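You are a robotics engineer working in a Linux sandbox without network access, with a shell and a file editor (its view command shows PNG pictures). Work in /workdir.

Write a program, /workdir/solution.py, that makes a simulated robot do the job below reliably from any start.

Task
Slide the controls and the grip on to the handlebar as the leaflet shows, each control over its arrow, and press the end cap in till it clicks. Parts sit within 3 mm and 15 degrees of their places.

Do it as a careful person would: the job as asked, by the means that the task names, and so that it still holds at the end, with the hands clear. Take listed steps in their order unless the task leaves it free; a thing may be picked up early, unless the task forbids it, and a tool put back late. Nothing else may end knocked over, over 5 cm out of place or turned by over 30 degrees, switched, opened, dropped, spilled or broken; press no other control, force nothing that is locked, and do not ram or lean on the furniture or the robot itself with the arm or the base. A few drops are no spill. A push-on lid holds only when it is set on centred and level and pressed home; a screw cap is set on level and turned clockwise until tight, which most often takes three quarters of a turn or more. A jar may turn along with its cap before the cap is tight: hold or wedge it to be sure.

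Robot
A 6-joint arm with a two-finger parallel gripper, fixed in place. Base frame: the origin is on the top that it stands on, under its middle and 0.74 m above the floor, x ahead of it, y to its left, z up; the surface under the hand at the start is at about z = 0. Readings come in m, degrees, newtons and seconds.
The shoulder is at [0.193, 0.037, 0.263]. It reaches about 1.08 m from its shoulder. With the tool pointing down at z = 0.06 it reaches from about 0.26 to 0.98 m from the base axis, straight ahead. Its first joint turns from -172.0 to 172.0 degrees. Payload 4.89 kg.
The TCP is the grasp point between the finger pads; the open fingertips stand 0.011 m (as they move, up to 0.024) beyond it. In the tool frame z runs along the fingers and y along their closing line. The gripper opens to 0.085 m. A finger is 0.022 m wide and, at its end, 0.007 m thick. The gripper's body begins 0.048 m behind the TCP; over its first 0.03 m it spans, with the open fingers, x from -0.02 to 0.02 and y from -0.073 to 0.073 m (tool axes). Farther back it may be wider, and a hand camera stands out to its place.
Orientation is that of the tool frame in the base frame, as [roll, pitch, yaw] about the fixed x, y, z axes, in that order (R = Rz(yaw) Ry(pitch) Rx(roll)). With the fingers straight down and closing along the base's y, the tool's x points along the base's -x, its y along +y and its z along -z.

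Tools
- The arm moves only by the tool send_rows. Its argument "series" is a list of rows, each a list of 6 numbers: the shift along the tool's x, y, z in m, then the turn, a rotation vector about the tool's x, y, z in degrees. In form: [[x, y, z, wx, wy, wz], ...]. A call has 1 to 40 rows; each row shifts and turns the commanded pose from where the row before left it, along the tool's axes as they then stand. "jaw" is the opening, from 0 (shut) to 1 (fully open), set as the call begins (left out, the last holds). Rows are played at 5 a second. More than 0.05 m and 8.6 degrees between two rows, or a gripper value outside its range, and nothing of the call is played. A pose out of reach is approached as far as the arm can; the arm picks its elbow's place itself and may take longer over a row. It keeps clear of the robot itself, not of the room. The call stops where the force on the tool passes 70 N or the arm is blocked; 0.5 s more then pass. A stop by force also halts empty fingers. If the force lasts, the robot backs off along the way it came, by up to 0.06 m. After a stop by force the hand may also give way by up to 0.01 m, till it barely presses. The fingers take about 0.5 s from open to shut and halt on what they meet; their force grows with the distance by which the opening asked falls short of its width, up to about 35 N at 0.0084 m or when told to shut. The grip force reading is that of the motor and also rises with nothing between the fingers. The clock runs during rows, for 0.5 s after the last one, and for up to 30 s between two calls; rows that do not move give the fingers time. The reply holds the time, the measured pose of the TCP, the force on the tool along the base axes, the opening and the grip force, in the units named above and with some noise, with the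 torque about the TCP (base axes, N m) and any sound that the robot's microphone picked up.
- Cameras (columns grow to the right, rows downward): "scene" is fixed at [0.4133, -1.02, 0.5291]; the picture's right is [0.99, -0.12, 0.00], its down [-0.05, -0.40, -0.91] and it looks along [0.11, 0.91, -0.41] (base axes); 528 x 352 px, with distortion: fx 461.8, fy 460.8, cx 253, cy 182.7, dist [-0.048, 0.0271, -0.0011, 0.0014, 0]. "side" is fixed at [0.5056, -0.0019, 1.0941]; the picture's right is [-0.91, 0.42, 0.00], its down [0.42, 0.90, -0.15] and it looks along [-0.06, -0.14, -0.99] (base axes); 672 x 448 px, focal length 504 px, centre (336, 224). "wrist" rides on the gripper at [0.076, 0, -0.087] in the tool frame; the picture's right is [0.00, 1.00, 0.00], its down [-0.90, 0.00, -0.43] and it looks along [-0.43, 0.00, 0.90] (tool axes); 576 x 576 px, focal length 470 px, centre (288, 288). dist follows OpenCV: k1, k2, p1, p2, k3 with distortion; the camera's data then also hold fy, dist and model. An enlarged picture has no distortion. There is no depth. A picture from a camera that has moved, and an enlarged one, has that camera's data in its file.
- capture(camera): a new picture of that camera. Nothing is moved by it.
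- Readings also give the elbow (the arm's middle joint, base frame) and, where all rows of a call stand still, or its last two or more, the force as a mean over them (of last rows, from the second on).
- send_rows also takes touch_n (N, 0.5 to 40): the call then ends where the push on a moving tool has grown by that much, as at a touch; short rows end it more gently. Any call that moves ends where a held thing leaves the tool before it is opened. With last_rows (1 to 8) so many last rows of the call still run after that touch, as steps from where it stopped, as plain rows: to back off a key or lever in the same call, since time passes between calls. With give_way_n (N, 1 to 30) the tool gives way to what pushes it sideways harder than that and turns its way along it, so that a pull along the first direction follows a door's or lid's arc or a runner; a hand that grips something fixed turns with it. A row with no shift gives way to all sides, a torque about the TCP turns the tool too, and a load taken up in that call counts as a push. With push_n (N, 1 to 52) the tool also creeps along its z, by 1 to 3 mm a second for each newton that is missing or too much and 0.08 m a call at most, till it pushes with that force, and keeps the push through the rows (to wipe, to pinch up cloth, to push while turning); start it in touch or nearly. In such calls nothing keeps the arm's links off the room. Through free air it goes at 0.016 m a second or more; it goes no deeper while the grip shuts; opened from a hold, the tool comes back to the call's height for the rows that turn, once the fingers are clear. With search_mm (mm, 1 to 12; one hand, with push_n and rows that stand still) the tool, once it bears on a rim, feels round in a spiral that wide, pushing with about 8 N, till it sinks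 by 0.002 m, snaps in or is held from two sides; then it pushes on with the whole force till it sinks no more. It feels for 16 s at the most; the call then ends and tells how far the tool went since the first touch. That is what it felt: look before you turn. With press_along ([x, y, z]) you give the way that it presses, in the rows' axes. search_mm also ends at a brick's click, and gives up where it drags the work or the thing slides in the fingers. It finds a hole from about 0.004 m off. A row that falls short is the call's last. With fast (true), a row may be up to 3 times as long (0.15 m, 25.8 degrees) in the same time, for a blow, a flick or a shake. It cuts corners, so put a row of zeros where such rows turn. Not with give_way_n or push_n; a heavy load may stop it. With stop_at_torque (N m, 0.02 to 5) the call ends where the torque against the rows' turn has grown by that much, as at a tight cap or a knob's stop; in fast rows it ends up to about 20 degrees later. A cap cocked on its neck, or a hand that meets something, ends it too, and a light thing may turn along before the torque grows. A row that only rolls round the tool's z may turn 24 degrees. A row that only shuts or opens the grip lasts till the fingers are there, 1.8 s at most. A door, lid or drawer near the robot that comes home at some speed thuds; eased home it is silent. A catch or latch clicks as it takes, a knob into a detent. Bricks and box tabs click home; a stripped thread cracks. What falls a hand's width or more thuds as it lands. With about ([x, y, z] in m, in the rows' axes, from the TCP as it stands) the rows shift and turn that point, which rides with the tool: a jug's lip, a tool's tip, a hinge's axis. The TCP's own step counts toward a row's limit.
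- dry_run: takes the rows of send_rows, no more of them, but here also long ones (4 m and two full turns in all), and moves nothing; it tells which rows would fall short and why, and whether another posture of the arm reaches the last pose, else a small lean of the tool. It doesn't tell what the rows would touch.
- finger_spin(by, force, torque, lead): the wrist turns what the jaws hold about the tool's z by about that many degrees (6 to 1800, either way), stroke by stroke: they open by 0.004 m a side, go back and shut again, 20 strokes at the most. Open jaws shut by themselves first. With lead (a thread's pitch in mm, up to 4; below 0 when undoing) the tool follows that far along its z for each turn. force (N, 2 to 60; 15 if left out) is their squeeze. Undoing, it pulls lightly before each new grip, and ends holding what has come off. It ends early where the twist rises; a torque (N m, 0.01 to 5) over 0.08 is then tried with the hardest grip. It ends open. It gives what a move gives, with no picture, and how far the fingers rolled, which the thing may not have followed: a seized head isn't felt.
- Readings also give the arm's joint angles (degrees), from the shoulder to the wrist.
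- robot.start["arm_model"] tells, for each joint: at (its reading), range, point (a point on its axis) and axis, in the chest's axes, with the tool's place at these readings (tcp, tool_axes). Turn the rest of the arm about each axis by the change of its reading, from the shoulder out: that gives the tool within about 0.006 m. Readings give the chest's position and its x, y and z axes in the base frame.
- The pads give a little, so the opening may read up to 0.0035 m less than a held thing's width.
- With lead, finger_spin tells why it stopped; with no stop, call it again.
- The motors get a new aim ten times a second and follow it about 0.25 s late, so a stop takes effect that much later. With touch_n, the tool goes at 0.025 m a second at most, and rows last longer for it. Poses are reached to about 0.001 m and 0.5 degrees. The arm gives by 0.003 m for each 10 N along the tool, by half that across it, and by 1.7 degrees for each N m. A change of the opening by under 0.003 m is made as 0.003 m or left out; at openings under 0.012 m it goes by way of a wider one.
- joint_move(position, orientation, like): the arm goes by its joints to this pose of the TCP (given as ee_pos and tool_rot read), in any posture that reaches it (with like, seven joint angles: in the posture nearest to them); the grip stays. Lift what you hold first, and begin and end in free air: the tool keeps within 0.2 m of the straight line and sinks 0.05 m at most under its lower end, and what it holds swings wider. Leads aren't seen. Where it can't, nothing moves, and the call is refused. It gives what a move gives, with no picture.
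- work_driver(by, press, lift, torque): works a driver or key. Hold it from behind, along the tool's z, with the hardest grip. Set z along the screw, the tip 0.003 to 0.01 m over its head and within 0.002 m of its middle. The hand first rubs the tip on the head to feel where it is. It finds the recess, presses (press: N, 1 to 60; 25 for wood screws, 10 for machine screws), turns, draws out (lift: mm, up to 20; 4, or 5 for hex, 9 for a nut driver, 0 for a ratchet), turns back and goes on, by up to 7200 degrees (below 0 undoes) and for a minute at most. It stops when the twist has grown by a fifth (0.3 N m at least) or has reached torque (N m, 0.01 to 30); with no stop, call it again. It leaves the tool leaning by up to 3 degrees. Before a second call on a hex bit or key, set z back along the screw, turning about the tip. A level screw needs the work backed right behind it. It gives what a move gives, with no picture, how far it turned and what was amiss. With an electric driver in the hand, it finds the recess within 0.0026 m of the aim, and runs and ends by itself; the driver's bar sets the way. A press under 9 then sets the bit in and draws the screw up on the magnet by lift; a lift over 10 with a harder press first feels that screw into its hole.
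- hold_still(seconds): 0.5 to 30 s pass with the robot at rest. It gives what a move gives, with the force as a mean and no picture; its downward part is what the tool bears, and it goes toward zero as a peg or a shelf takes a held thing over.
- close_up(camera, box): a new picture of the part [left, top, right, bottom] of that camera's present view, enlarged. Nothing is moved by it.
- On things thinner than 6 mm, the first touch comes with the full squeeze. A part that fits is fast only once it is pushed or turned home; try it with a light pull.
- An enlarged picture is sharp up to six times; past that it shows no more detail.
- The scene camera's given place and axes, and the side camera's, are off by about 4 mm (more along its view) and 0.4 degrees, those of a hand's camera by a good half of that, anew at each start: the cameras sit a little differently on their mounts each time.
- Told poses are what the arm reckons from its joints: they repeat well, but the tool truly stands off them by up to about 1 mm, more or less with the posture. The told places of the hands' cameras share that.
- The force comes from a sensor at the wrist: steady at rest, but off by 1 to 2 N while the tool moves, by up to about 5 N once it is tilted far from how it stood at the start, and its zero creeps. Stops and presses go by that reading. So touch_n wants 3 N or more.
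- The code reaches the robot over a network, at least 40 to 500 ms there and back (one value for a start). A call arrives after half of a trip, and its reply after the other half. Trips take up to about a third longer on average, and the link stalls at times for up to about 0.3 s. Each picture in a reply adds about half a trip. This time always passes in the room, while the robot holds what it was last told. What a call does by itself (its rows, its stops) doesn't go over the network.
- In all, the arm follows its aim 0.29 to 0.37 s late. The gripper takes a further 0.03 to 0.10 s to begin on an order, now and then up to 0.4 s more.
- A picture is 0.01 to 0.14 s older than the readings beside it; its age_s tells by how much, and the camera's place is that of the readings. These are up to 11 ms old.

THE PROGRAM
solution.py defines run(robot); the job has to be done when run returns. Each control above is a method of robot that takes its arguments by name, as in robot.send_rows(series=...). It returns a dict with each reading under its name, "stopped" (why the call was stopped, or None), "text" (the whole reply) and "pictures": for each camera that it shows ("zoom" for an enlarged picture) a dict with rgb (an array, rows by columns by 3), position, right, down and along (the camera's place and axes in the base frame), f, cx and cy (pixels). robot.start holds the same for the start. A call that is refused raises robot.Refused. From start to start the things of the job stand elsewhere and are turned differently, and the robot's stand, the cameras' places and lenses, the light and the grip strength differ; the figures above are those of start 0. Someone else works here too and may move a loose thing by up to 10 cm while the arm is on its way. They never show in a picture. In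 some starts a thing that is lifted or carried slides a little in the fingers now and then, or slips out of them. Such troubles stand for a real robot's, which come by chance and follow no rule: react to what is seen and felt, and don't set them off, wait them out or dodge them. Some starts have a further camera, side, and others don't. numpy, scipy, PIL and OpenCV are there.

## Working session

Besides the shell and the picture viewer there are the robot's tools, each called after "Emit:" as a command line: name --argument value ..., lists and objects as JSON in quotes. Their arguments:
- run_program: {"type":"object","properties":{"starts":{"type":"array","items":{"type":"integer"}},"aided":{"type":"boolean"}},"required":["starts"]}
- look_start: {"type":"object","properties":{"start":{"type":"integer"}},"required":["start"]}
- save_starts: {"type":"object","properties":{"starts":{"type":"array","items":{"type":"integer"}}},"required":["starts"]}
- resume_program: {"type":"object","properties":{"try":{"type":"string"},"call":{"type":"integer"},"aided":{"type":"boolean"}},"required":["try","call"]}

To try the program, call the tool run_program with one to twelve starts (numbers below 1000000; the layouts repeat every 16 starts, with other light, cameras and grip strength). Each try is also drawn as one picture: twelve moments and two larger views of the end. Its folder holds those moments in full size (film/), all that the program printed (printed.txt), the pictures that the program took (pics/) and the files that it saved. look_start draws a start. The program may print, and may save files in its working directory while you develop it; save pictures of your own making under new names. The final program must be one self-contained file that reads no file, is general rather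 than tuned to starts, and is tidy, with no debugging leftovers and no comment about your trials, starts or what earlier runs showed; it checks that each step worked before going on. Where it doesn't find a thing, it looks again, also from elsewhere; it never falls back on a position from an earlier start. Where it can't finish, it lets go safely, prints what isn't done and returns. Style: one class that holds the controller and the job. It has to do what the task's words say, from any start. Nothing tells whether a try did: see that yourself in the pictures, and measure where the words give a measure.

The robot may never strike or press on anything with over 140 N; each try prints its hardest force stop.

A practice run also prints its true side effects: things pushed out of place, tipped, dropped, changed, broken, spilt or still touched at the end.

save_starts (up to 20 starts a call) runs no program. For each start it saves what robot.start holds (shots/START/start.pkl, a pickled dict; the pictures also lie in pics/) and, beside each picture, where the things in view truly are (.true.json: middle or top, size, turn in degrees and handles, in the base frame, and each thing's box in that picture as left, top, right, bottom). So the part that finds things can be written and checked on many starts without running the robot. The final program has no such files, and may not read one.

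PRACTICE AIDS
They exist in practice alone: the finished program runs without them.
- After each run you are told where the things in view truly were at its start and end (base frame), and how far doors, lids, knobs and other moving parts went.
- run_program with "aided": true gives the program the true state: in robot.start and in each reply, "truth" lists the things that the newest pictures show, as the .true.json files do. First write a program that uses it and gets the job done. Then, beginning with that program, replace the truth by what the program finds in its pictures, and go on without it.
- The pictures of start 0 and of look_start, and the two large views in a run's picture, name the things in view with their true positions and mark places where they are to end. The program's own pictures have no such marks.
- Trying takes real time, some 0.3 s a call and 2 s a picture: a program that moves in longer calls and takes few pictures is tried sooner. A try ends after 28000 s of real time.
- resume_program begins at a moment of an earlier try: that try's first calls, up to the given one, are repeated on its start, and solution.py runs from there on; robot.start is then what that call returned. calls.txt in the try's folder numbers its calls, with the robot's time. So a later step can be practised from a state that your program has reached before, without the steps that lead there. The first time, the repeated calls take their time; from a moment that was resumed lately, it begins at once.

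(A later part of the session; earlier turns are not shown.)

```bash
cd /workdir; cat src/b_vision.py
```

```text
# ----------------------------------------------------------------------------------- vision

def make_view(picture, white=None, distance=0.5):
    """Sort a picture's pixels by colour.  distance is roughly how far off the things are."""
    rgb = cv2.GaussianBlur(picture["rgb"].astype(np.float32), (0, 0), 0.7)
    if white is None:
        white = np.percentile(rgb.reshape(-1, 3), 80, axis=0)
    rgb *= (np.mean(white) / white).astype(np.float32)
    hue, saturation, value = cv2.split(cv2.cvtColor(rgb, cv2.COLOR_RGB2HSV))
    small = cv2.resize(value, None, fx=1 / 8, fy=1 / 8, interpolation=cv2.INTER_AREA)
    span = int(0.05 * picture["f"] / distance / 8) | 1
    light = cv2.blur(cv2.morphologyEx(small, cv2.MORPH_CLOSE, np.ones((span, span))), (span, span))
    light = cv2.resize(np.maximum(light, 0.55 * np.percentile(small, 85)), value.shape[::-1])
    vivid = (saturation > 0.36) & (saturation * value > 0.1 * light)
    labels = np.select(
        [vivid & ((hue < 13) | (hue > 335)), vivid & (hue < 33), vivid & (hue < 65) & (saturation > 0.45),
         vivid & (hue > 95) & (hue < 175), vivid & (hue > 190) & (hue < 250), value < 0.47 * light],
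        [RED, BROWN, YELLOW, GREEN, BLUE, BLACK], PLAIN).astype(np.uint8)
    red, green, blue = cv2.split(rgb)
    warm = (red - blue) / (red + blue + 0.1 * light)
    ruddy = (red - green) / (red + green + 0.1 * light)
    signals = {BLACK: -np.minimum(value / light, 0.8) / 0.5, YELLOW: warm / 0.45, BROWN: warm / 0.3,
               BLUE: -warm / 0.45, RED: ruddy / 0.5, GREEN: -ruddy / 0.3}
    axes = np.c_[picture["right"], picture["down"], picture["along"]]
    return SimpleNamespace(
        pose=frame(picture["position"], axes), f=picture["f"], raw=picture["rgb"], labels=labels, signals=signals,
        centre=np.array([picture["cx"], picture["cy"]]) - 0.5, hidden=np.zeros_like(labels),
        behind=np.zeros_like(labels))


def project(view, points):
    """Pixels and depths of points of the base frame."""
    local = (np.asarray(points) - view.pose[:3, 3]) @ view.pose[:3, :3]
    depth = np.maximum(local[..., 2], 0.005)
    return view.centre + view.f * local[..., :2] / depth[..., None], depth


def on_level(view, pixels, height):
    """The points at this height that the pixels show."""
    slopes = (np.asarray(pixels) - view.centre) / view.f
    rays = np.concatenate([slopes, np.ones_like(slopes[..., :1])], axis=-1) @ view.pose[:3, :3].T
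    return view.pose[:3, 3] + rays * (height - view.pose[2, 3]) / np.minimum(rays[..., 2:], -0.05)


def sample(image, pixels, outside=0):
    grid = np.asarray(pixels, np.float32).reshape(len(pixels), -1, 2)
    blend = cv2.INTER_NEAREST if image.dtype == np.uint8 else cv2.INTER_LINEAR
    return cv2.remap(image, grid, None, blend, borderValue=outside).reshape(np.shape(pixels)[:-1] + image.shape[2:])


def draw(shape, pose, view, size=None):
    """The shape's colours as the view would show them, and each piece's outline as corner numbers."""
    canvas = np.zeros(size or view.labels.shape, np.uint8)
    pixels = project(view, apply(pose, shape.corners))[0].astype(np.float32)
    fine = np.round(pixels * 16).astype(np.int32)
    outlines = {}
    for k in np.argsort(-norm(apply(pose, shape.centres) - view.pose[:3, 3], axis=1)):
        first, last = shape.spans[k]
        outlines[k] = first + cv2.convexHull(pixels[first:last], returnPoints=False)[:, 0]
        cv2.fillConvexPoly(canvas, fine[outlines[k]], shape.colours[k], shift=4)
    return canvas, outlines


def grown(mask, pixels):
    width = 2 * max(1, int(round(pixels))) + 1
    return cv2.dilate((mask > 0).astype(np.uint8), np.ones((width, width), np.uint8))


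def edge_matches(shape, pose, view, reach):
    """Points of the shape's outline, their normals and the picture's edges within reach of them."""
    canvas, outlines = draw(shape, pose, view)
    pixels, depth = project(view, apply(pose, shape.corners))
    scale = view.f / np.median(depth)
    a = np.concatenate(list(outlines.values()))
    b = np.concatenate([np.roll(o, -1) for o in outlines.values()])
    colours = np.concatenate([np.full(len(o), shape.colours[k]) for k, o in outlines.items()])
    along = pixels[b] - pixels[a]
    length = norm(along, axis=1) + 1e-9
    marks = np.r_[0, np.cumsum(length)]
    spots = np.arange(0.5, marks[-1], max(2.0, 1.2 * MM * scale))
    side = np.searchsorted(marks, spots) - 1
    share = ((spots - marks[side]) / length[side])[:, None]
    points = shape.corners[a[side]] * (1 - share) + shape.corners[b[side]] * share
    normals = along[side][:, ::-1] * [1, -1] / length[side, None]
    at = project(view, apply(pose, points))[0]
    colours = colours[side]
    outside = sample(canvas, at + 2.2 * normals, GREY)
    keep = (outside != colours) & (outside != GREY) & (sample(canvas, at - normals) == colours)
    keep &= (sample(view.hidden, at, 1) == 0) & (colours != GREY)
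    keep &= FAMILY[sample(view.behind, at + 2.2 * normals)] != FAMILY[colours]
    points, normals, at, colours = points[keep], normals[keep], at[keep], colours[keep]
    found, strength = at.copy(), np.zeros(len(at))
    pitch = max(1.0, reach * scale / 30)
    half = int(np.ceil(max(reach * scale / pitch, 2))) + 3
    offsets = np.arange(-half, half + 1) * pitch
    for colour in set(colours):
        rows = np.flatnonzero(colours == colour)
        lines = at[rows, None] + offsets[:, None] * normals[rows, None]
        profile = sample(view.signals[colour], lines, np.nan)
        drop = np.nan_to_num(profile[:, :-4] + profile[:, 1:-3] - profile[:, 3:-1] - profile[:, 4:]) / 2
        drop *= sample(view.hidden, lines[:, 2:-2], 1) == 0
        nearness = 1 - 0.5 * (offsets[2:-2] / offsets[-1]) ** 2
        peak = 1 + np.argmax((drop * nearness)[:, 1:-1], axis=1)
        before, top, after = (drop[np.arange(len(rows)), peak + k] for k in (-1, 0, 1))
        between = np.clip((after - before) / np.maximum(4 * top - 2 * before - 2 * after, 1e-6), -1, 1)
        found[rows] += (offsets[peak + 2] + between * pitch)[:, None] * normals[rows]
        strength[rows] = np.clip((top - 0.12) / 0.3, 0, 1)
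    return SimpleNamespace(points=points, normals=normals, found=found, strength=strength, scale=scale)


def refine(shape, pose, views, play, reaches=(6, 4, 2.5, 1.5, 1, 0.7), axes=np.eye(3), lens=False):
    """Fit the shape's outline to the views' edges.

    play is how far the pose may be off (mm and degrees, along the axes) and reaches how far
    each round looks (mm).  With lens, the camera's error on its mount is fitted too.  Gives the
    pose, the share of the outline that lies on an edge, and the camera's error.
    """
    play = np.r_[play, [2, 2, 2, 0.3, 0.3, 0.3] * lens] * np.tile([MM] * 3 + [1] * 3, 1 + lens)
    guess = np.zeros(len(play))
    pivot = frame(apply(pose, shape.middle), axes)

    def state(x):
        fix = twist(x[6:] * play[6:]) if lens else np.eye(4)
        return pivot @ twist(x[:6] * play[:6]) @ inv(pivot) @ pose, fix

    def gaps(x):
        placed, fix = state(x)
        return np.concatenate([
            np.sum(m.normals * (project(v, apply(v.pose @ inv(v.pose @ fix) @ placed, m.points))[0]
                                - m.found), axis=1) / m.scale for v, m in zip(views, matches)])

    for reach in np.array(reaches) * MM:
        placed, fix = state(guess)
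        matches = [edge_matches(shape, v.pose @ inv(v.pose @ fix) @ placed, v, reach) for v in views]
        strength = np.concatenate([m.strength for m in matches])
        if strength.sum() < 12:
            return pose, 0.0, np.eye(4)
        for _ in range(3):
            gap = gaps(guess)
            slope = np.array([gaps(guess + d) - gap for d in 0.01 * np.eye(len(play))]).T / 0.01
            weight = strength / (1 + (gap / (0.35 * reach)) ** 2) / (0.6 * reach) ** 2
            guess -= np.linalg.solve(slope.T * weight @ slope + np.eye(len(play)), slope.T * weight @ gap + guess)
    near = np.maximum(0.5 * MM, np.concatenate([np.full(len(m.points), 1 / m.scale) for m in matches]))
    placed, fix = state(guess)
    return placed, float(np.mean((strength > 0.2) & (np.abs(gaps(guess)) < near))), fix


def fit_held(name, pose, view, opening):
    """Fit the outline of a part that may have slid or tipped in the fingers: (pose, share)."""
    shape = squashed(FACES[name], opening / 0.032 if name == "grip" else 1)
    play = {"grip": (6, 1.5, 6, 4, 10, 4), "collar": (2, 1.5, 2, 0.6, 1, 1), "cap": (2, 1.5, 2, 0.6, 1, 1)}
    z = (inv(view.tool) @ pose)[:3, 2] * (1, 0, 1)
    z = z / norm(z) if norm(z) > 0.5 else UP
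    axes = view.tool[:3, :3] @ np.c_[np.cross((0, 1, 0), z), (0, 1, 0), z]
    pivot, fits = frame(apply(view.tool, (0, 0, 0.013)), axes), []
    for slid, tipped in itertools.product((0, -0.007, 0.007), (0, -14, 14)):
        start = pivot @ frame(slid * UP) @ turn(y=tipped) @ inv(pivot) @ pose
        fit, share, _ = refine(shape, start, [view], play.get(name, (6, 1.5, 6, 0.6, 10, 8)),
                               (4, 2.5, 1.5, 1, 0.6, 0.4), axes)
        fits.append((fit, share - 0.12 * (name in ROUND and tipped != 0)))
        if fits[-1][1] > 0.8:
            break
    return max(fits, key=lambda fit: fit[1])


def fit_on_bar(name, start, views):
    """Fit a part that is on the bar, or perched on its end, to the views that have it in sight: (pose, share)."""
    shape = FACES[name]
    views = [view for view in views if showing(shape, start, view)[0] > 0.3]
    if not views:
        return start, 0.0
    play = (6, 6, 3, 6, 6, 8) if start[2, 3] >= BAR_TOP else (0.7, 0.7, 5, 2, 2, 8)
    pose = refine(shape, start, views, play, (4, 2.5, 1.5, 1, 0.7))[0]
    return pose, np.mean([refine(shape, pose, [view], (0.3, 0.3, 0.3, 0.1, 0.1, 0.1), (1.5, 1, 0.7))[1] for view in views])


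def fit_rims(rims, pose, view):
    """Slide and tip a part in the fingers till the rims of its top lie on edges of any kind: (pose, merit)."""
    pivot = frame(apply(pose, rims[0][1] * MM * UP), view.tool[:3, :3])
    image = cv2.GaussianBlur(np.log(view.raw.astype(np.float32) + 12), (0, 0), 1.2)
    right, down = cv2.Sobel(image, -1, 1, 0) / 8, cv2.Sobel(image, -1, 0, 1) / 8
    slopes = np.dstack([np.sum(a * b, axis=2) for a, b in ((right, right), (right, down), (down, down))])

    def placed(x, y, z, tip):
        return pivot @ frame(np.array([x, y, z]) * MM) @ turn(y=tip) @ inv(pivot) @ pose

    def merit(rim, shifts, tip):
        points = apply(placed(0, 0, 0, tip), circle(*rim, count=96) * MM)
        along = np.diff(project(view, points[::2])[0], axis=0)
        u, v = (along / norm(along, axis=1, keepdims=True)).T
        pixels = project(view, points[1::2] + MM * shifts[:, None] @ pivot[:3, :3].T)[0]
        edge = np.sqrt(np.maximum(np.sum(sample(slopes, pixels) * np.c_[v * v, -2 * u * v, u * u], axis=2), 0))
        edge = np.where(sample(view.hidden, pixels, 1), 0.02, edge)
        return np.mean(edge / (edge + 0.04), axis=1) - 0.002 * norm(shifts, axis=1) - 0.002 * abs(tip)

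    def both(shifts, tip, second):
        return (1 - second) * merit(rims[0], shifts, tip) + second * merit(rims[1], shifts, tip)

    grid = np.array(list(itertools.product(np.linspace(-8, 8, 41), np.linspace(-1.6, 1.6, 9), np.linspace(-9, 9, 13))))
    starts = [np.r_[grid[np.argmax(both(grid, tip, 0.4))], tip] for tip in range(-16, 17, 4)]
    fits = [minimize(lambda x: -both(x[None, :3], x[3], 0.2)[0], start, method="Nelder-Mead", options={
        "initial_simplex": start + np.eye(5, 4) * (0.3, 0.2, 0.6, 1.5), "xatol": 0.03}) for start in starts]
    best = min(fits, key=lambda fit: fit.fun)
    return placed(*best.x), -best.fun


def ribs_show(pose, views):
    """Whether the throttle's paddle is ribbed on the face that is its top at this pose; None if that is out of sight."""
    x, y = np.meshgrid(np.linspace(35.5, 45.5, 41), np.linspace(-5, 5, 21), indexing="ij")
    face, ripples = apply(pose, np.dstack([x, y, np.full_like(x, 20.5)]) * MM), []
    for view in views:
        pixels = project(view, face)[0]
        facing = angle(pose[:3, 2], view.pose[:3, 3] - face[20, 10]) < 62
        if facing and np.mean(sample(view.labels, pixels) == BLUE) > 0.8:
            shade = np.log(sample(view.raw.astype(np.float32), pixels).mean(axis=(1, 2)) + 5)
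            ripples.append(np.std(shade[4:-4] - (shade[:-8] + shade[8:]) / 2))
    return bool(max(ripples) > 0.028) if ripples else None


def ribs_on_top(pose, views):
    """The throttle's outline is nearly the same upside down; gives the one of the two poses that suits its ribs."""
    over = pose @ frame(22 * MM * UP) @ turn(x=180)
    top, bottom = ribs_show(pose, views), ribs_show(over, views)
    if top is False and bottom is None or bottom and not top:
        return refine(SHAPES["throttle"], over, views, (2, 2, 2, 3, 3, 3), (2.5, 1.5, 1, 0.7))[0]
    return pose


def find_label(view):
    """The best match of the stand's coloured arrows in a view: its merit and the stand's pose."""
    cell = 2.5 * MM
    x, y = np.meshgrid(*[np.arange(-1.0, 1.0, cell)] * 2)
    labels = sample(view.labels, project(view, np.dstack([x, y, np.full_like(x, LABEL_TOP)]))[0])
    spots = {}
    for colour, weight in ((GREEN, 0.6), (BLUE, 0.3), (YELLOW, 0.3)):
        mask = (labels == colour).astype(np.float32)
        spots[colour] = weight * np.maximum(cv2.blur(mask, (5, 5)) - 1.5 * cv2.blur(mask, (23, 23)), 0)
    best = (0.0, np.eye(4))
    for yaw in range(0, 360, 5):
        offsets = {c: np.round(turn(z=yaw + ARROWS[c])[:2, 0] * 31 * MM / cell).astype(int) for c in spots}
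        merit = sum(np.roll(spots[c], -offsets[c], (1, 0)) for c in spots)
        at = np.unravel_index(np.argmax(merit), merit.shape)
        if merit[at] > best[0]:
            best = (float(merit[at]), frame((x[at], y[at], 0)) @ turn(z=yaw))
    return best


def agreement(canvas, labels, hidden):
    """How well a drawn shape covers pixels of its colours and no others, at each place in a window."""
    size = np.sqrt(np.count_nonzero(canvas))
    filled = cv2.morphologyEx(grown(canvas, 0), cv2.MORPH_CLOSE, np.ones((int(size * 0.7) | 1,) * 2),
                              borderType=cv2.BORDER_CONSTANT, borderValue=0)
    near = grown(canvas, 0.2 * size) > 0
    colours = set(np.unique(canvas)) - {PLAIN, GREY}

    def overlap(seen, kernel):
        return cv2.matchTemplate(seen.astype(np.float32), kernel.astype(np.float32), cv2.TM_CCORR)

    foreign = np.isin(FAMILY[labels], list({RED, BLUE} - set(FAMILY[list(colours)]))) & (hidden == 0)
    total, merit = 0.0, -1.5 * overlap(foreign, near)
    for colour in colours:
        want = canvas == colour
        weight, unwanted = (1.0, near & (filled == 0)) if colour == BLACK else (2.0, (near | (filled > 0)) & ~want)
        total += weight * want.sum()
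        merit += weight * overlap(np.where(hidden > 0, 0.3, labels == colour), want - 0.8 * unwanted)
    return merit / max(total, 1)


def best_near(shape, pose, view, slack):
    """Slide the shape, by about slack mm at most, to where it agrees best with the view: (merit, pose)."""
    middle = apply(pose, shape.middle)
    pixel, depth = project(view, middle)
    shrink, span = depth / view.f / (1.1 * MM), int(shape.radius / MM) + 12
    reach = np.arange(-span - slack, span + slack + 1) / shrink
    window = pixel + np.dstack(np.meshgrid(reach, reach))
    small = SimpleNamespace(pose=view.pose, f=view.f * shrink, centre=(view.centre - pixel) * shrink + span)
    canvas = draw(shape, pose, small, (2 * span + 1,) * 2)[0]
    _, merit, _, at = cv2.minMaxLoc(agreement(canvas, sample(view.labels, window), sample(view.hidden, window, 1)))
    return merit, frame(on_level(view, pixel + (np.array(at) - slack) / shrink, middle[2]) - middle) @ pose


def find_part(name, view, place, level, rests):
    """Try the part in these ways of lying near a place: (merit, pose), best first."""
    shape, found = SHAPES[name], []
    for up in rests:
        height = apply(resting(shape, up, 0, place, level), shape.middle)[2]
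        middle = on_level(view, project(view, place)[0], height)
        found += [best_near(shape, resting(shape, up, yaw, middle, level), view, 28)
                  for yaw in range(0, 360, 360 if name in ROUND and not any(up[:2]) else 15)]
    return sorted(found, key=lambda match: -match[0])


def resting(shape, up, yaw, place, level):
    """The shape lying with its own direction up on top, its middle over the place."""
    pose = turn(z=yaw) @ swing(up, UP)
    middle = apply(pose, shape.middle)
    lowest = apply(pose, shape.corners)[:, 2].min()
    return frame((place[0] - middle[0], place[1] - middle[1], level - lowest)) @ pose


def showing(shape, pose, view):
    """The share of the shape that the view has in sight, and the share of that in the right colours."""
    in_sight = np.mean(sample(view.hidden, project(view, apply(pose, shape.skin[::5]))[0], 1) == 0)
    if in_sight < 0.1:
        return 0.0, 0.0
    canvas = draw(shape, pose, view)[0]
    open_to_view = (canvas != PLAIN) & (canvas != GREY) & (canvas != view.behind) & (view.hidden == 0)
    return in_sight, np.sum(open_to_view & (canvas == view.labels)) / max(1, open_to_view.sum())


def blobs(view, colour):
    """Where patches of this colour lie, taken to be at about a part's height."""
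    mask = ((view.labels == colour) & (view.hidden == 0)).astype(np.uint8)
    thickness = cv2.distanceTransform(cv2.morphologyEx(mask, cv2.MORPH_CLOSE, np.ones((3, 3))), cv2.DIST_L2, 3)
    scale = view.f / view.pose[2, 3]
    weight = cv2.GaussianBlur(grown(thickness > 1.8 * MM * scale, 0).astype(np.float32), (0, 0), 0.012 * scale)
    places = []
    while len(places) < 14:
        _, most, _, at = cv2.minMaxLoc(weight)
        if most < 0.08:
            break
        places.append(on_level(view, np.array(at), 0.02))
        cv2.circle(weight, at, int(0.045 * scale), 0, -1)
    return places
```

```bash
cd /workdir; cat src/c_arm.py src/d_job.py
```

```text
# ----------------------------------------------------------------------------- arm and hand

SHOULDER = np.array([0.06, 0.0, 0.263])
UPPER_ARM, FOREARM, WRIST_SIDE, WRIST_LINK, HAND_LENGTH = 0.425, 0.392, 0.134, 0.1, 0.242
JOINT_RANGE = np.array([[-167, 167], [-92, 109], [14, 158], [-63, 270], [12, 168], [-171, 171]])
OPEN = 0.085
CAMERA_SLANT = 25.5


def arm_at(joints):
    """The tool's pose at these joint angles, and balls (x, y, z, radius) that cover the arm."""
    swivel, lift, bend, pitch, side, roll = np.radians(joints)
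    out = np.array([np.cos(swivel), np.sin(swivel), 0])
    left = np.array([-out[1], out[0], 0])
    elbow = SHOULDER + UPPER_ARM * (np.sin(lift) * out + np.cos(lift) * UP)
    forward = np.sin(lift + bend) * out + np.cos(lift + bend) * UP
    wrist = elbow + FOREARM * forward
    slope = lift + bend - pitch
    link = np.cos(slope) * out - np.sin(slope) * UP
    normal = np.sin(slope) * out + np.cos(slope) * UP
    z = np.cos(side) * left - np.sin(side) * normal
    across = np.sin(side) * left + np.cos(side) * normal
    x = -np.cos(roll) * link + np.sin(roll) * across
    y = np.cos(roll) * across + np.sin(roll) * link
    knee = wrist + WRIST_SIDE * left
    palm = knee + WRIST_LINK * link
    limbs = [(elbow + 0.138 * left, (SHOULDER + elbow) / 2 + 0.138 * left, 0.058, 4),
             (elbow, wrist + 0.02 * forward, 0.059, 10), (wrist, knee, 0.062, 4),
             (knee - 0.02 * link, palm - 0.02 * z, 0.058, 4), (palm, palm + 0.11 * z, 0.048, 5)]
    balls = np.concatenate([np.linspace([*a, r], [*b, r], n) for a, b, r, n in limbs])
    return frame(palm + HAND_LENGTH * z, np.c_[x, y, z]), balls


def joints_for(tool):
    """The joint angles, elbow up, that put the tool at this pose; None if it is out of reach."""
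    x, z = tool[:3, 0], tool[:3, 2]
    palm = tool[:3, 3] - HAND_LENGTH * z - SHOULDER
    if norm(palm[:2]) < 0.2:
        return None
    swivel = np.arctan2(palm[1], palm[0]) - np.arcsin(WRIST_SIDE / norm(palm[:2]))
    out = np.array([np.cos(swivel), np.sin(swivel), 0])
    left = np.array([-out[1], out[0], 0])
    side = np.arccos(np.clip(z @ left, -1, 1))
    slope = np.arctan2(-z @ out, -z[2])
    link = np.cos(slope) * out - np.sin(slope) * UP
    roll = np.arctan2(-x @ np.cross(z, link), -x @ link)
    wrist = palm - WRIST_LINK * link
    cosine = ((wrist @ out) ** 2 + wrist[2] ** 2 - UPPER_ARM ** 2 - FOREARM ** 2) / (2 * UPPER_ARM * FOREARM)
    if abs(cosine) >= 1:
        return None
    bend = np.arccos(cosine)
    lift = np.arctan2(wrist @ out, wrist[2]) - np.arctan2(FOREARM * np.sin(bend), UPPER_ARM + FOREARM * cosine)
    joints = np.degrees([swivel, lift, bend, lift + bend - slope, side, roll])
    return joints if np.all((joints > JOINT_RANGE[:, 0]) & (joints < JOINT_RANGE[:, 1])) else None


def fingertip(opening):
    """How far the fingertips stand beyond the TCP."""
    return (24 - 0.925 * (57.15 - np.sqrt(57.15 ** 2 - (opening / MM / 2 - 5) ** 2))) * MM


@functools.lru_cache(maxsize=None)
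def hand_at(opening):
    """Boxes that cover the hand, points on them, and the fingers alone as points and as a shape."""
    gap, tip = opening / MM / 2, fingertip(opening) / MM
    finger = np.array([[(-11, 11), (gap, gap + 7), (tip - 37.5, tip)],
                       [(-10, 10), (gap + 7, gap + 14), (tip - 37.5, tip - 7)],
                       [(-15, 15), (gap + 2, gap + 26), (tip - 55, tip - 37.5)]])
    mirrored = finger.copy()
    mirrored[:, 1] = -finger[:, 1, ::-1]
    knuckle = 63 + gap / 4
    boxes = np.concatenate([finger, mirrored, [
        [(-20, 20), (-knuckle, knuckle), (-95, tip - 70)], [(-20, 20), (-gap - 34, gap + 34), (-60, tip - 55)],
        [(-38, 38), (-38, 38), (-130, -88)], [(-56, -30), (-19, 19), (-120, -80)],
        [(35, 65), (-8, 8), (-125, -98)], [(62, 90), (-16, 16), (-115, -80)], [(62, 100), (-16, 16), (-115, -92)]]])

    def edges(chosen, count):
        corners = np.array([list(itertools.product(*box)) for box in chosen]) * MM
        pairs = [(i, i | bit) for i in range(8) for bit in (1, 2, 4) if not i & bit]
        return np.concatenate([np.linspace(corners[:, i], corners[:, j], count).reshape(-1, 3) for i, j in pairs])

    tips = np.unique(edges(boxes[[0, 1, 3, 4]], 5), axis=0)
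    tips = tips[tips[:, 2] > (tip - 20) * MM]
    return SimpleNamespace(
        boxes=boxes * MM, tips=tips, points=np.r_[tips, np.unique(edges(boxes, 3), axis=0)],
        shape=solid(*[block(*box, GREY) for box in boxes[:8]], spacing=200))


def box_gaps(points, boxes):
    """Each point's distance from the nearest of the boxes, below zero inside one."""
    beyond = np.maximum(boxes[:, :, 0] - points[:, None], points[:, None] - boxes[:, :, 1])
    outside = np.sqrt(np.sum(np.maximum(beyond, 0) ** 2, axis=2))
    return np.min(outside + np.minimum(beyond.max(axis=2), 0), axis=1)


# Table, board, back wall and side wall in the kit's frame; the stand's plate in its own; the
# leaflet leaning behind the board; the robot's pedestal and mast in the base frame.
BENCH = np.array([[(-2, 2), (-2, 2), (-1, 0)], [(-0.3115, 0.3115), (-0.1315, 0.1115), (-1, 0.009)],
                  [(-2, 2), (0.33, 1), (0, 2)], [(0.6, 1), (-2, 2), (0, 2)], [(-1, -0.55), (-0.02, 1), (0, 0.13)]])
PLATE = np.array([[(-0.074, 0.074), (-0.074, 0.074), (-1, LABEL_TOP)]])
LEAFLET = np.array([[(-0.55, -0.027), (0, 0.4), (-0.1, 0.335)]])
LEAFLET_POSE = frame((0, 0.128, 0)) @ turn(x=-34)
PEDESTAL = np.array([[(-0.12, 0.154), (-0.219, 0.125), (0.06, 0.103)], [(-0.115, 0.115), (-0.115, 0.115), (0, 0.06)],
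                     [(-0.109, -0.059), (-0.198, -0.148), (0, 2)], [(-0.03, 0.15), (-0.09, 0.09), (0, 0.34)]])


# ----------------------------------------------------------------------------------- grasps

def pinch(centre, closing, width, *contact):
    """Two opposite places on a part: their middle, the closing line, and where the pads bear (mm)."""
    line = np.concatenate([np.linspace(a, b, 21) for a, b in zip(contact[::2], contact[1::2])])
    return SimpleNamespace(centre=np.array(centre) * MM, closing=np.array(closing, float),
                           width=width * MM, contact=line * MM)


def round_pinches(width, low, high, centre, azimuths=(0,)):
    return [pinch((0, 0, centre), turn(z=a)[:3, 1], width, (0, 0, low), (0, 0, high)) for a in azimuths]


def lengthwise(low, high, half_width, bottom, top):
    x, z = (low + high) / 2, (bottom + top) / 2
    return [pinch((x, 0, z), (1, 0, 0), high - low, (x, 0, bottom), (x, 0, top), (x, -half_width, z), (x, half_width, z))]


def endwise(radius, height):
    z = height / 2
    return [pinch((0, 0, z), (0, 0, 1), height, (0, -radius, z), (0, radius, z), (-radius, 0, z), (radius, 0, z))]


ASKEW = (0, -20, 20, -38, 38)
PINCHES = {
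    "display": [pinch((29.2, 0, 21), (0, 1, 0), 41.8, (26, 0, 3), (26, 0, 31), (32.5, 0, 3), (32.5, 0, 31))]
    + round_pinches(30.8, 0, 20, 10) + lengthwise(-21.3, 36.3, 4, 2, 18) + endwise(15, 20),
    "bell": round_pinches(30.8, 0, 14, 7, ASKEW) + lengthwise(-21.3, 56.6, 4, 2, 12) + endwise(15, 14)
    + [pinch((39.9, 0, 10), (0, 1, 0), 33.5, (39.9, 0, 7), (39.9, 0, 13))],
    "lever": round_pinches(30.8, 0, 20, 10, ASKEW) + lengthwise(-21.3, 55.4, 4, 2, 18) + endwise(15, 20)
    + [pinch((53, 0, 70), (1, 0, 0.04), 10.4, (53, -5, 58), (53, 5, 82))],
    "throttle": round_pinches(38.7, 0, 22, 11, ASKEW) + lengthwise(-19.35, 49.7, 7, 3, 18) + endwise(19, 22),
    "collar": round_pinches(34.8, 0, 10, 5) + endwise(17, 10),
    "grip": round_pinches(32.6, 0, 90, 76) + round_pinches(32, 0, 90, 45),
    "cap": round_pinches(32, 14, 22, 20) + round_pinches(16.6, 3, 14, 7),
}


@functools.lru_cache(maxsize=None)
def grasps(name):
    """(pinch, the tool's pose in the part's frame) for the ways in which the hand fits round a part."""
    found = []
    for where in PINCHES[name]:
        y = where.closing / norm(where.closing)
        x = np.cross(y, -UP) / norm(y[:2]) if y[2] < 1 else np.array([1.0, 0, 0])
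        hand = hand_at(round(where.width + 0.003, 4))
        for side, lean in itertools.product((0, 180), np.arange(-180, 180, 7.5)):
            if side and name in ROUND:
                continue
            tool = frame(where.centre, np.c_[x, y, np.cross(x, y)]) @ turn(z=side) @ turn(y=lean)
            tool = tool @ frame((0, 0, 0.0095 - fingertip(where.width)))
            if abs(lean) < 70 and y[2] < 1:
                lowest = 0.015 if name == "cap" else 0.002
                tool = raised(tool, max(0, lowest - apply(tool, hand.tips)[:, 2].min()))
            if box_gaps(apply(inv(tool), SHAPES[name].skin), hand.boxes).min() > 0.7 * MM:
                found.append((where, tool))
    return found


def bearing(where, tool):
    """How long a stretch of the part (mm) the pads bear on, with the tool at this pose on it."""
    x, _, z = apply(inv(tool), where.contact).T
    covered = where.contact[(np.abs(x) < 0.0105) & (z < fingertip(where.width) - 0.5 * MM) & (z > -0.014)]
    return norm(np.ptp(covered, axis=0)) / MM if len(covered) else 0.0


def off_axis(where):
    """What it costs to hold a part by these places rather than close to its bore."""
    return 0.3 * (norm(where.centre[:2]) / MM + max(0, where.width / MM - 45))


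def fit_for_bar(name, where, grasp):
    """Whether a grasp keeps the camera on top and in sight of the end that goes on to the bar."""
    if name == "grip":
        return grasp[2, 2] < -0.96 and where.centre[2] > 0.06
    return grasp[2, 2] < -0.3 and grasp[2, 0] > -0.01 and where.width < 0.045 and where.closing[2] < 1


def twins(name, pose):
    """The poses that can't be told from this one."""
    if name not in ROUND:
        return [pose]
    up = pose[2, :3]
    if norm(up[:2]) > 0.05:
        pose = pose @ turn(z=heading(up))
    ends = [pose]
    if name != "cap":
        ends.append(pose @ frame(2 * SHAPES[name].middle * UP) @ turn(y=180))
    return [end @ turn(z=yaw) for end in ends for yaw in range(0, 360, 30)]


# -------------------------------------------------------------------------------------- job

ORDER = ("display", "bell", "lever", "throttle", "collar", "grip", "cap")
# Each part's place on the bar: the height of its lower end, and the arrow that it points along.
SEATS = {"display": (49, 270), "bell": (69, 180), "lever": (83, 90), "throttle": (103, 0),
         "collar": (125, 0), "grip": (135, 0), "cap": (212, 0)}
RING_HEIGHTS = {"display": 20, "bell": 14, "lever": 20, "throttle": 22, "collar": 10, "grip": 90, "cap": 24}
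STILL = [0.0] * 6
SURE = 0.6
HEADROOM = 0.15
# Openings asked for on the rubber grip: one that flattens it for a firm hold, one that leaves it round.
FIRM, EASED = 0.021, 0.030


class HandlebarFitter:
    """Finds the kit with the cameras and fits its parts one by one.

    A step that doesn't work out raises RuntimeError; the part is then put down and looked for anew.
    """

    def __init__(self, robot):
        self.robot = robot
        self.read(robot.start)
        self.asked = self.tool
        camera = robot.start["pictures"]["wrist"]
        self.lens = inv(self.tool) @ make_view(camera).pose
        self.focal, self.pixels = camera["f"], camera["rgb"].shape[0]
        self.lens_fix, self.skew = np.eye(4), np.eye(4)
        self.white = None
        self.jaw = OPEN
        self.kit = self.stand = None
        self.loose, self.fitted, self.merits = {}, {}, {}
        self.held = None
        self.survey_count = 0
        self.last_held_at, self.false_leads = [], []
        self.stand_in_doubt = False
        self.clicked, self.presses = False, 0
        self.tries = collections.Counter()
        self.troubles = (RuntimeError, ValueError, cv2.error, robot.Refused)

    # ---- moving

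    def read(self, reply):
        self.reply = reply
        self.tool = frame(reply["ee_pos"], Rotation.from_euler("xyz", reply["tool_rot"], degrees=True).as_matrix())
        self.joints = np.array(reply["joint angles"])[[0, 1, 3, 4, 5, 6]]

    def send(self, rows, **options):
        """Play rows, keeping track of the pose asked for; gives why they were stopped, if they were."""
        for first in range(0, len(rows), 40):
            series = [[float(v) for v in row] for row in rows[first:first + 40]]
            self.read(self.robot.send_rows(series=series, **options))
            heard = str(self.reply.get("heard"))
            self.clicked |= "cap" in self.fitted and ("click" in heard or "snap" in heard)
            if self.reply["stopped"] or "push_n" in options:
                self.asked = self.tool
                return self.reply["stopped"]
            self.asked = functools.reduce(np.matmul, map(twist, series), self.asked)
        return None

    def follow(self, poses, **options):
        return self.send([step_between(a, b) for a, b in zip([self.asked, *poses], poses)], **options)

    def slide(self, goal, stride=0.02, **options):
        """Go straight to a pose; gives why the move was stopped, if it was."""
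        change = step_between(self.asked, goal)
        count = int(max(norm(change[:3]) / stride, norm(change[3:]) / 6)) + 1
        return self.follow([self.asked @ twist(change * (k + 1) / count) for k in range(count)], **options)

    def feel(self):
        """The force on the tool at rest."""
        self.send([STILL] * 3)
        return np.array(self.reply.get("mean force", self.reply["contact_force"]))

    def set_jaw(self, opening):
        self.jaw = min(opening, OPEN)
        self.send([STILL] * 4, jaw=self.jaw / OPEN)

    def travel(self, goal):
        """Go to a pose by a way that keeps clear of everything known."""
        way = self.route(self.joints, joints_for(goal))
        if way is None:
            raise RuntimeError("there is no free way for the arm")
        rows, last = [], self.asked
        stride = 0.03 if self.held else 0.045
        for start, end in zip(way, way[1:]):
            for count in itertools.count(1):
                poses = [arm_at(joints)[0] for joints in np.linspace(start, end, count + 1)[1:]]
                steps = np.array([step_between(a, b) for a, b in zip([last] + poses, poses)])
                if norm(steps[:, :3], axis=1).max() < stride and norm(steps[:, 3:], axis=1).max() < 8.4:
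                    break
            rows += [*steps, STILL]
            last = poses[-1]
        stopped = self.send(rows)
        left = step_between(self.asked, self.tool)
        self.asked = self.asked @ twist(left * (1 if norm(left[:3]) > 0.002 else 0.3))
        if stopped or norm(step_between(self.tool, goal)[:3]) > 0.006:
            raise RuntimeError(f"the arm didn't arrive ({stopped})")

    def back_off(self):
        """Draw the hand straight away from whatever it stands close to."""
        things, load = self.things(), self.load()
        opening = self.held.width if self.held else self.jaw

        def gaps(shift):
            return [self.clearance(joints_for(frame(k * shift) @ self.tool), opening, things, load)
                    for k in (0, 0.05, 0.12, 0.25, 0.5, 0.75, 1)]
< truncated lines 307-326 >
...room))
        points = np.concatenate([skin for skin, _ in sets])
        return SimpleNamespace(points=points, tree=cKDTree(points),
                               room=np.concatenate([np.full(len(skin), room) for skin, room in sets]))

    def floor(self, points, spread=0.0):
        """The height of the table, the board or the stand's plate under the points."""
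        level = np.zeros(np.shape(points)[:-1])
        for pose, box in ((self.kit, BENCH[1]), (self.stand, PLATE[0])):
            local = apply(inv(pose), points)[..., :2]
            level = np.where(np.all((local > box[:2, 0] - spread) & (local < box[:2, 1] + spread), axis=-1),
                             box[2, 1], level)
        return level

    def room_gaps(self, points):
        return np.min([box_gaps(apply(inv(pose), points), boxes) for pose, boxes in (
            (self.kit, BENCH), (self.stand, PLATE), (self.kit @ LEAFLET_POSE, LEAFLET), (np.eye(4), PEDESTAL))], axis=0)

    def clearance(self, joints, opening, things, load=None):
        """The least gap between the arm, the hand or its load and anything else."""
        if joints is None:
            return -1.0
        tool, balls = arm_at(joints)
        hand = hand_at(round(opening, 3))
        local = apply(inv(tool), things.points)
        near = np.all((local > (-0.08, -0.1, -0.15)) & (local < (0.125, 0.1, 0.05)), axis=1)
        gaps = [0.025, self.room_gaps(apply(tool, hand.points)).min(),
                np.min(self.room_gaps(balls[:, :3]) - balls[:, 3]),
                np.min(things.tree.query(balls[:, :3], distance_upper_bound=0.1)[0] - balls[:, 3]),
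                np.min(box_gaps(local[near], hand.boxes) - things.room[near], initial=1),
                np.min(box_gaps(apply(inv(tool), balls[:13, :3]), hand.boxes) - balls[:13, 3])]
        if load is not None:
            carried = apply(tool, load)
            gaps += [self.room_gaps(carried).min(), things.tree.query(carried, distance_upper_bound=0.03)[0].min()]
        return min(gaps)

    def free_line(self, start, end, opening, things, margin=1.2 * MM, load=None):
        """Whether the hand can go straight from one pose to another."""
        change = step_between(start, end)
        return all(self.clearance(joints_for(start @ twist(change * k)), opening, things, load) > margin
                   for k in np.linspace(0, 1, int(norm(change[:3]) / 0.012) + 2))

    def load(self):
        return apply(self.held.pose, SHAPES[self.held.name].skin[::6]) if self.held else None

    def route(self, start, goal):
        """Joint angles to pass through.  Where it can, the way keeps above anything that stands on the bench."""
        if goal is None:
            return None
        things, load = self.things(), self.load()
        opening = self.held.width if self.held else self.jaw
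        points = np.concatenate([hand_at(round(opening, 3)).tips] + [load] * (load is not None))

        def gap(joints):
            inside = np.all((joints > JOINT_RANGE[:, 0] - 3) & (joints < JOINT_RANGE[:, 1] + 3))
            return self.clearance(joints if inside else None, opening, things, load)

        def lowest(joints):
            tool = arm_at(joints)[0]
            return tool[:2, 3], apply(tool, points)[:, 2].min()

        ends = [(joints, gap(joints) - MM, *lowest(joints)) for joints in (start, goal)]

        def samples(a, b):
            return np.linspace(a, b, int(np.max(np.abs(np.subtract(b, a)) * (1, 1, 1, 0.4, 0.4, 0.2)) / 1.2) + 2)

        @functools.lru_cache(maxsize=None)
        def high(a, b):
            return all(height > min(HEADROOM, *(low - 0.008 + 2 * max(0, norm(place - spot) - 0.025)
                                                for _, _, spot, low in ends))
                       for place, height in map(lowest, samples(a, b)))

        @functools.lru_cache(maxsize=None)
        def free(a, b, margin):
            return all(gap(joints) > min(margin, *(least + 0.001 * np.abs(joints - end).max() for end, least, _, _ in ends))
                       for joints in samples(a, b)[::-1])

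        lifts = [np.array([0, -a, b, b - a, 0, 0]) for a, b in (
            (0, 0), (3, -4), (8, 0), (6, -9), (16, 0), (10, -14), (26, 0), (20, -25), (36, 0), (30, 25), (45, 10))]
        ways = [[start, start + a, goal + b, goal] for a, b in itertools.product(lifts, repeat=2)]
        ways.sort(key=lambda way: np.abs(np.diff(way, axis=0) * (1, 1, 1, 0.6, 0.6, 0.6)).max(axis=1).sum())
        middle = (start + goal) / 2
        chance = np.random.default_rng(0)
        ways += [[start, start + lifts[k % 5], middle + chance.normal((0, -25, 0, -25, 0, 0), (15, 15, 20, 25, 20, 40)),
                  goal + lifts[k // 5 % 5], goal] for k in range(50)]
        ways = [[tuple(joints) for k, joints in enumerate(way) if k == 0 or np.any(joints != way[k - 1])] for way in ways]
        for (keep_high, margin), way in itertools.product(((True, 0.018), (True, 0.009), (False, 0.012)), ways):
            legs = list(zip(way, way[1:]))
            if (not keep_high or all(high(*leg) for leg in legs)) and all(free(*leg, margin) for leg in legs):
                return way
        return None

    # ---- looking

    def aim(self, point, distance, azimuth, slant):
        """The tool's pose that looks at a point from this azimuth, slant degrees off the vertical."""
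        camera = hand_axes(azimuth, CAMERA_SLANT - slant) @ self.lens
        camera[:3, 3] = point - distance * camera[:3, 2]
        return camera @ inv(self.lens)

    def look_from(self, point, distance, slant, avoid=(), prefer=None, without=None):
        """Bring the camera to a free place with a free view of the point; gives the azimuth taken."""
        things, others = self.things(), self.things(without)
        options = []
        for azimuth, (further, steeper) in itertools.product(range(0, 360, 15), ((0, 0), (0.05, 0.15), (0.12, 0.4))):
            tool = self.aim(point, distance + further, azimuth, slant * (1 - steeper))
            joints = joints_for(tool)
            if joints is None:
                continue
            sight = np.linspace(point, (tool @ self.lens)[:3, 3], 24)[4:]
            cost = np.abs((joints - self.joints) * (1, 1, 1, 0.6, 0.6, 0.5)).max() + 900 * further
            cost += 8000 * max(0, 0.03 - others.tree.query(sight)[0].min()) + 200 * (self.room_gaps(sight).min() < 0.005)
            cost += sum(3 * max(0, 85 - abs((azimuth - used + 180) % 360 - 180)) for used in avoid)
            if prefer is not None:
                cost += 3 * abs((azimuth - prefer + 180) % 360 - 180)
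            options.append((cost, azimuth, tool, joints))
        for _, azimuth, tool, joints in sorted(options, key=lambda option: option[0]):
            if self.clearance(joints, OPEN, things) > 0.02 and self.route(self.joints, joints):
                self.travel(tool)
                if self.jaw < OPEN and not self.held:
                    self.set_jaw(OPEN)
                return azimuth
        raise RuntimeError("the camera can't get a view")

    def picture(self, point=None, size=None):
        """A view by the hand's camera, enlarged to this size round a point if one is given."""
        if point is None:
            picture, distance = self.robot.capture(camera="wrist")["pictures"]["wrist"], self.tool[2, 3] + 0.1
        else:
            local = apply(inv(self.tool @ self.lens), point)
            distance = local[2]
            half = int(np.clip(self.focal * size / distance / 2, self.pixels / 12, self.pixels / 2))
            u, v = np.clip(self.pixels / 2 + self.focal * local[:2] / distance, half, self.pixels - half).astype(int)
            box = [int(edge) for edge in (u - half, v - half, u + half, v + half)]
            picture = self.robot.close_up(camera="wrist", box=box)["pictures"]["zoom"]
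        view = make_view(picture, self.white, distance)
        view.pose = self.skew @ view.pose @ self.lens_fix
        view.tool = view.pose @ inv(self.lens)
        fingers = hand_at(round(float(self.reply["opening"]), 3)).shape
        view.fingers = view.hidden = grown(draw(fingers, view.tool, view)[0], 0.004 * view.f)
        return view

    def mask(self, view, *without):
        """Mark what the fingers, the stand and all parts but these cover in a view."""
        view.hidden = view.fingers.copy()
        others = [(SHAPES[n], pose) for n, pose in {**self.loose, **self.fitted}.items() if n not in without]
        for shape, pose in [(BAR, self.stand)] + [(LABEL, self.stand)] * bool(without) + others:
            if apply(inv(view.pose) @ pose, shape.corners)[:, 2].min() > 0.01:
                view.hidden |= grown(draw(shape, pose, view)[0], 0.006 * view.f)
        return view

    def off_bench(self, view):
        """The pixels of an overview that show the robot, the leaflet, a wall or what is far from the stand."""
        size = view.labels.shape[::-1]
        grid = np.dstack(np.meshgrid(*[np.arange(4, length, 8) for length in size]))
        pixels = grid.reshape(-1, 2)
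        away = norm(on_level(view, pixels, 0) - self.stand[:3, 3], axis=1) > 0.65
        for height in np.arange(0.04, min(0.34, view.pose[2, 3]), 0.025):
            away |= self.room_gaps(on_level(view, pixels, height)) < 0
        return cv2.resize(away.reshape(grid.shape[:2]).astype(np.uint8), size, interpolation=cv2.INTER_NEAREST)

    def mask_stack(self, view, name):
        """For a part on the bar, mark what stands in front of it and the colours of what lies behind it."""
        top = SEATS[name][0] + RING_HEIGHTS[name]
        above = solid(lathe([(11.1, min(top + 8, 225)), (11.1, 226)], GREY), spacing=200)
        view.hidden = view.fingers | grown(draw(above, self.stand, view)[0] * (name != "cap"), 2)
        view.behind = draw(LABEL, self.stand, view)[0]
        for other, pose in {**self.loose, **self.fitted}.items():
            if other != name and apply(inv(view.pose) @ pose, SHAPES[other].corners)[:, 2].min() > 0.01:
                canvas = draw(SHAPES[other], pose, view)[0]
                in_front = (canvas == GREY) | (canvas > 0) & (other in self.fitted and SEATS[other][0] >= top)
                view.hidden |= grown(in_front, 0.004 * view.f)
                view.behind = np.where(canvas > 0, canvas, view.behind)
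        view.behind = cv2.dilate(view.behind * (view.behind != GREY), np.ones((7, 7), np.uint8))
        return view

    # ---- finding the stand

    def glimpses(self):
        """Views in which the stand may show, the cheapest first."""
        for picture in self.robot.start["pictures"].values():
            yield make_view(picture, distance=1.0)
        for camera, picture in self.robot.start["pictures"].items():
            if camera != "wrist":
                height, width = picture["rgb"].shape[:2]
                white = np.percentile(picture["rgb"].reshape(-1, 3), 80, axis=0)
                tiles = sorted(itertools.product((-1.5, -0.5, 0.5, 1.5), repeat=2), key=norm)
                for x, y in [(0, 0)] + tiles:
                    box = [int(size * (0.5 + 0.21 * at + 0.17 * side))
                           for side in (-1, 1) for size, at in ((width, x), (height, y))]
                    yield make_view(self.robot.close_up(camera=camera, box=box)["pictures"]["zoom"], white, 1.0)
        outward = self.tool[:3, 3] * (1, 1, 0) / norm(self.tool[:2, 3])
        self.slide(raised(self.tool, 0.5 - self.tool[2, 3]), 0.03)
        for azimuth in range(-150, 151, 50):
            self.slide(frame(0.42 * outward + 0.5 * UP) @ hand_axes(heading(outward) + 160 + azimuth, 0), 0.03)
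            yield self.picture()

    def split_lens(self, views, tools):
        """The told places of camera and tool differ by the mount and by a fixed shift; take the shift out."""
        axes = np.concatenate([np.c_[tool[:3, :3], np.eye(3)] for tool in tools] + [0.15 * np.eye(6)[3:]])
        gaps = np.concatenate([(view.pose - tool)[:3, 3] for view, tool in zip(views, tools)] + [np.zeros(3)])
        mount, shift = np.linalg.lstsq(axes, gaps, rcond=None)[0].reshape(2, 3)
        self.lens[:3, 3], self.skew = mount, frame(-shift)
        for view in views:
            view.pose = self.skew @ view.pose

    def find_stand(self):
        for view in self.glimpses():
            merit, self.stand = find_label(view)
            try:
                if merit > 0.6:
                    return self.measure_stand()
            except self.troubles as error:
                print(f"stand: {error}")
        self.kit = None
        raise RuntimeError("the stand isn't to be seen")

    def measure_stand(self):
        """Fit the stand's label from several sides; that also trues the hand's camera."""
        self.kit, self.skew = self.stand, np.eye(4)
        self.look_from(apply(self.stand, (0.05, 0.05, LABEL_TOP)), 0.5, 0)
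        view = self.picture()
        merit, stand = find_label(view)
        if merit < 0.55:
            raise RuntimeError("it isn't where it seemed to be")
        self.kit = self.stand = refine(LABEL, stand, [self.mask(view)], (5, 5, 0.1, 0.1, 0.1, 5), (8, 5, 3, 2))[0]
        blank = apply(self.stand, [(x, y, LABEL_TOP) for x in (-0.05, 0.05) for y in (-0.05, 0.05)])
        self.white = np.median(sample(view.raw, project(view, blank)[0]), axis=0)
        label, views, tools, used = apply(self.stand, LABEL_TOP * UP), [], [], []
        for slant in (8, 35, 35, 8):
            used.append(self.look_from(label, 0.33, slant, used))
            views.append(self.mask(self.picture(label, 0.22)))
            tools.append(self.tool)
        self.split_lens(views, tools)
        stand, share, lens_fix = refine(LABEL, self.stand, views, (5, 5, 0.2, 0.03, 0.03, 5), lens=True)
        if share < 0.5:
            raise RuntimeError("its label can't be made out")
        self.lens, self.lens_fix = self.lens @ lens_fix, lens_fix
        self.shift_stand(stand)
        self.kit = self.stand

    def shift_stand(self, pose):
        """Take the stand, with what is on it, to be at this pose."""
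        moved = frame(pose[:3, 3] * (1, 1, 0)) @ turn(z=heading(pose[:3, 0])) @ inv(self.stand)
        self.stand = moved @ self.stand
        self.fitted = {name: moved @ pose for name, pose in self.fitted.items()}

    def check_stand(self):
        """Look whether the stand has been pushed aside."""
        label, views, used = apply(self.stand, LABEL_TOP * UP), [], []
        for _ in range(3):
            used.append(self.look_from(label, 0.48, 25, used))
            views.append(self.picture(label, 0.42))
        fits = [refine(LABEL, start, views, (5, 5, 0.1, 0.03, 0.03, 5), (8, 5, 3, 2, 1))[:2]
                for start in [self.stand] + [find_label(view)[1] for view in views]]
        stand, share = max(fits, key=lambda fit: fit[1])
        if share > 0.4 and (share > fits[0][1] + 0.05 or norm(step_between(self.stand, stand) * (1e3, 1e3, 0, 0, 0, 1)) > 2.5):
            self.shift_stand(stand)
        self.stand_in_doubt = False
```

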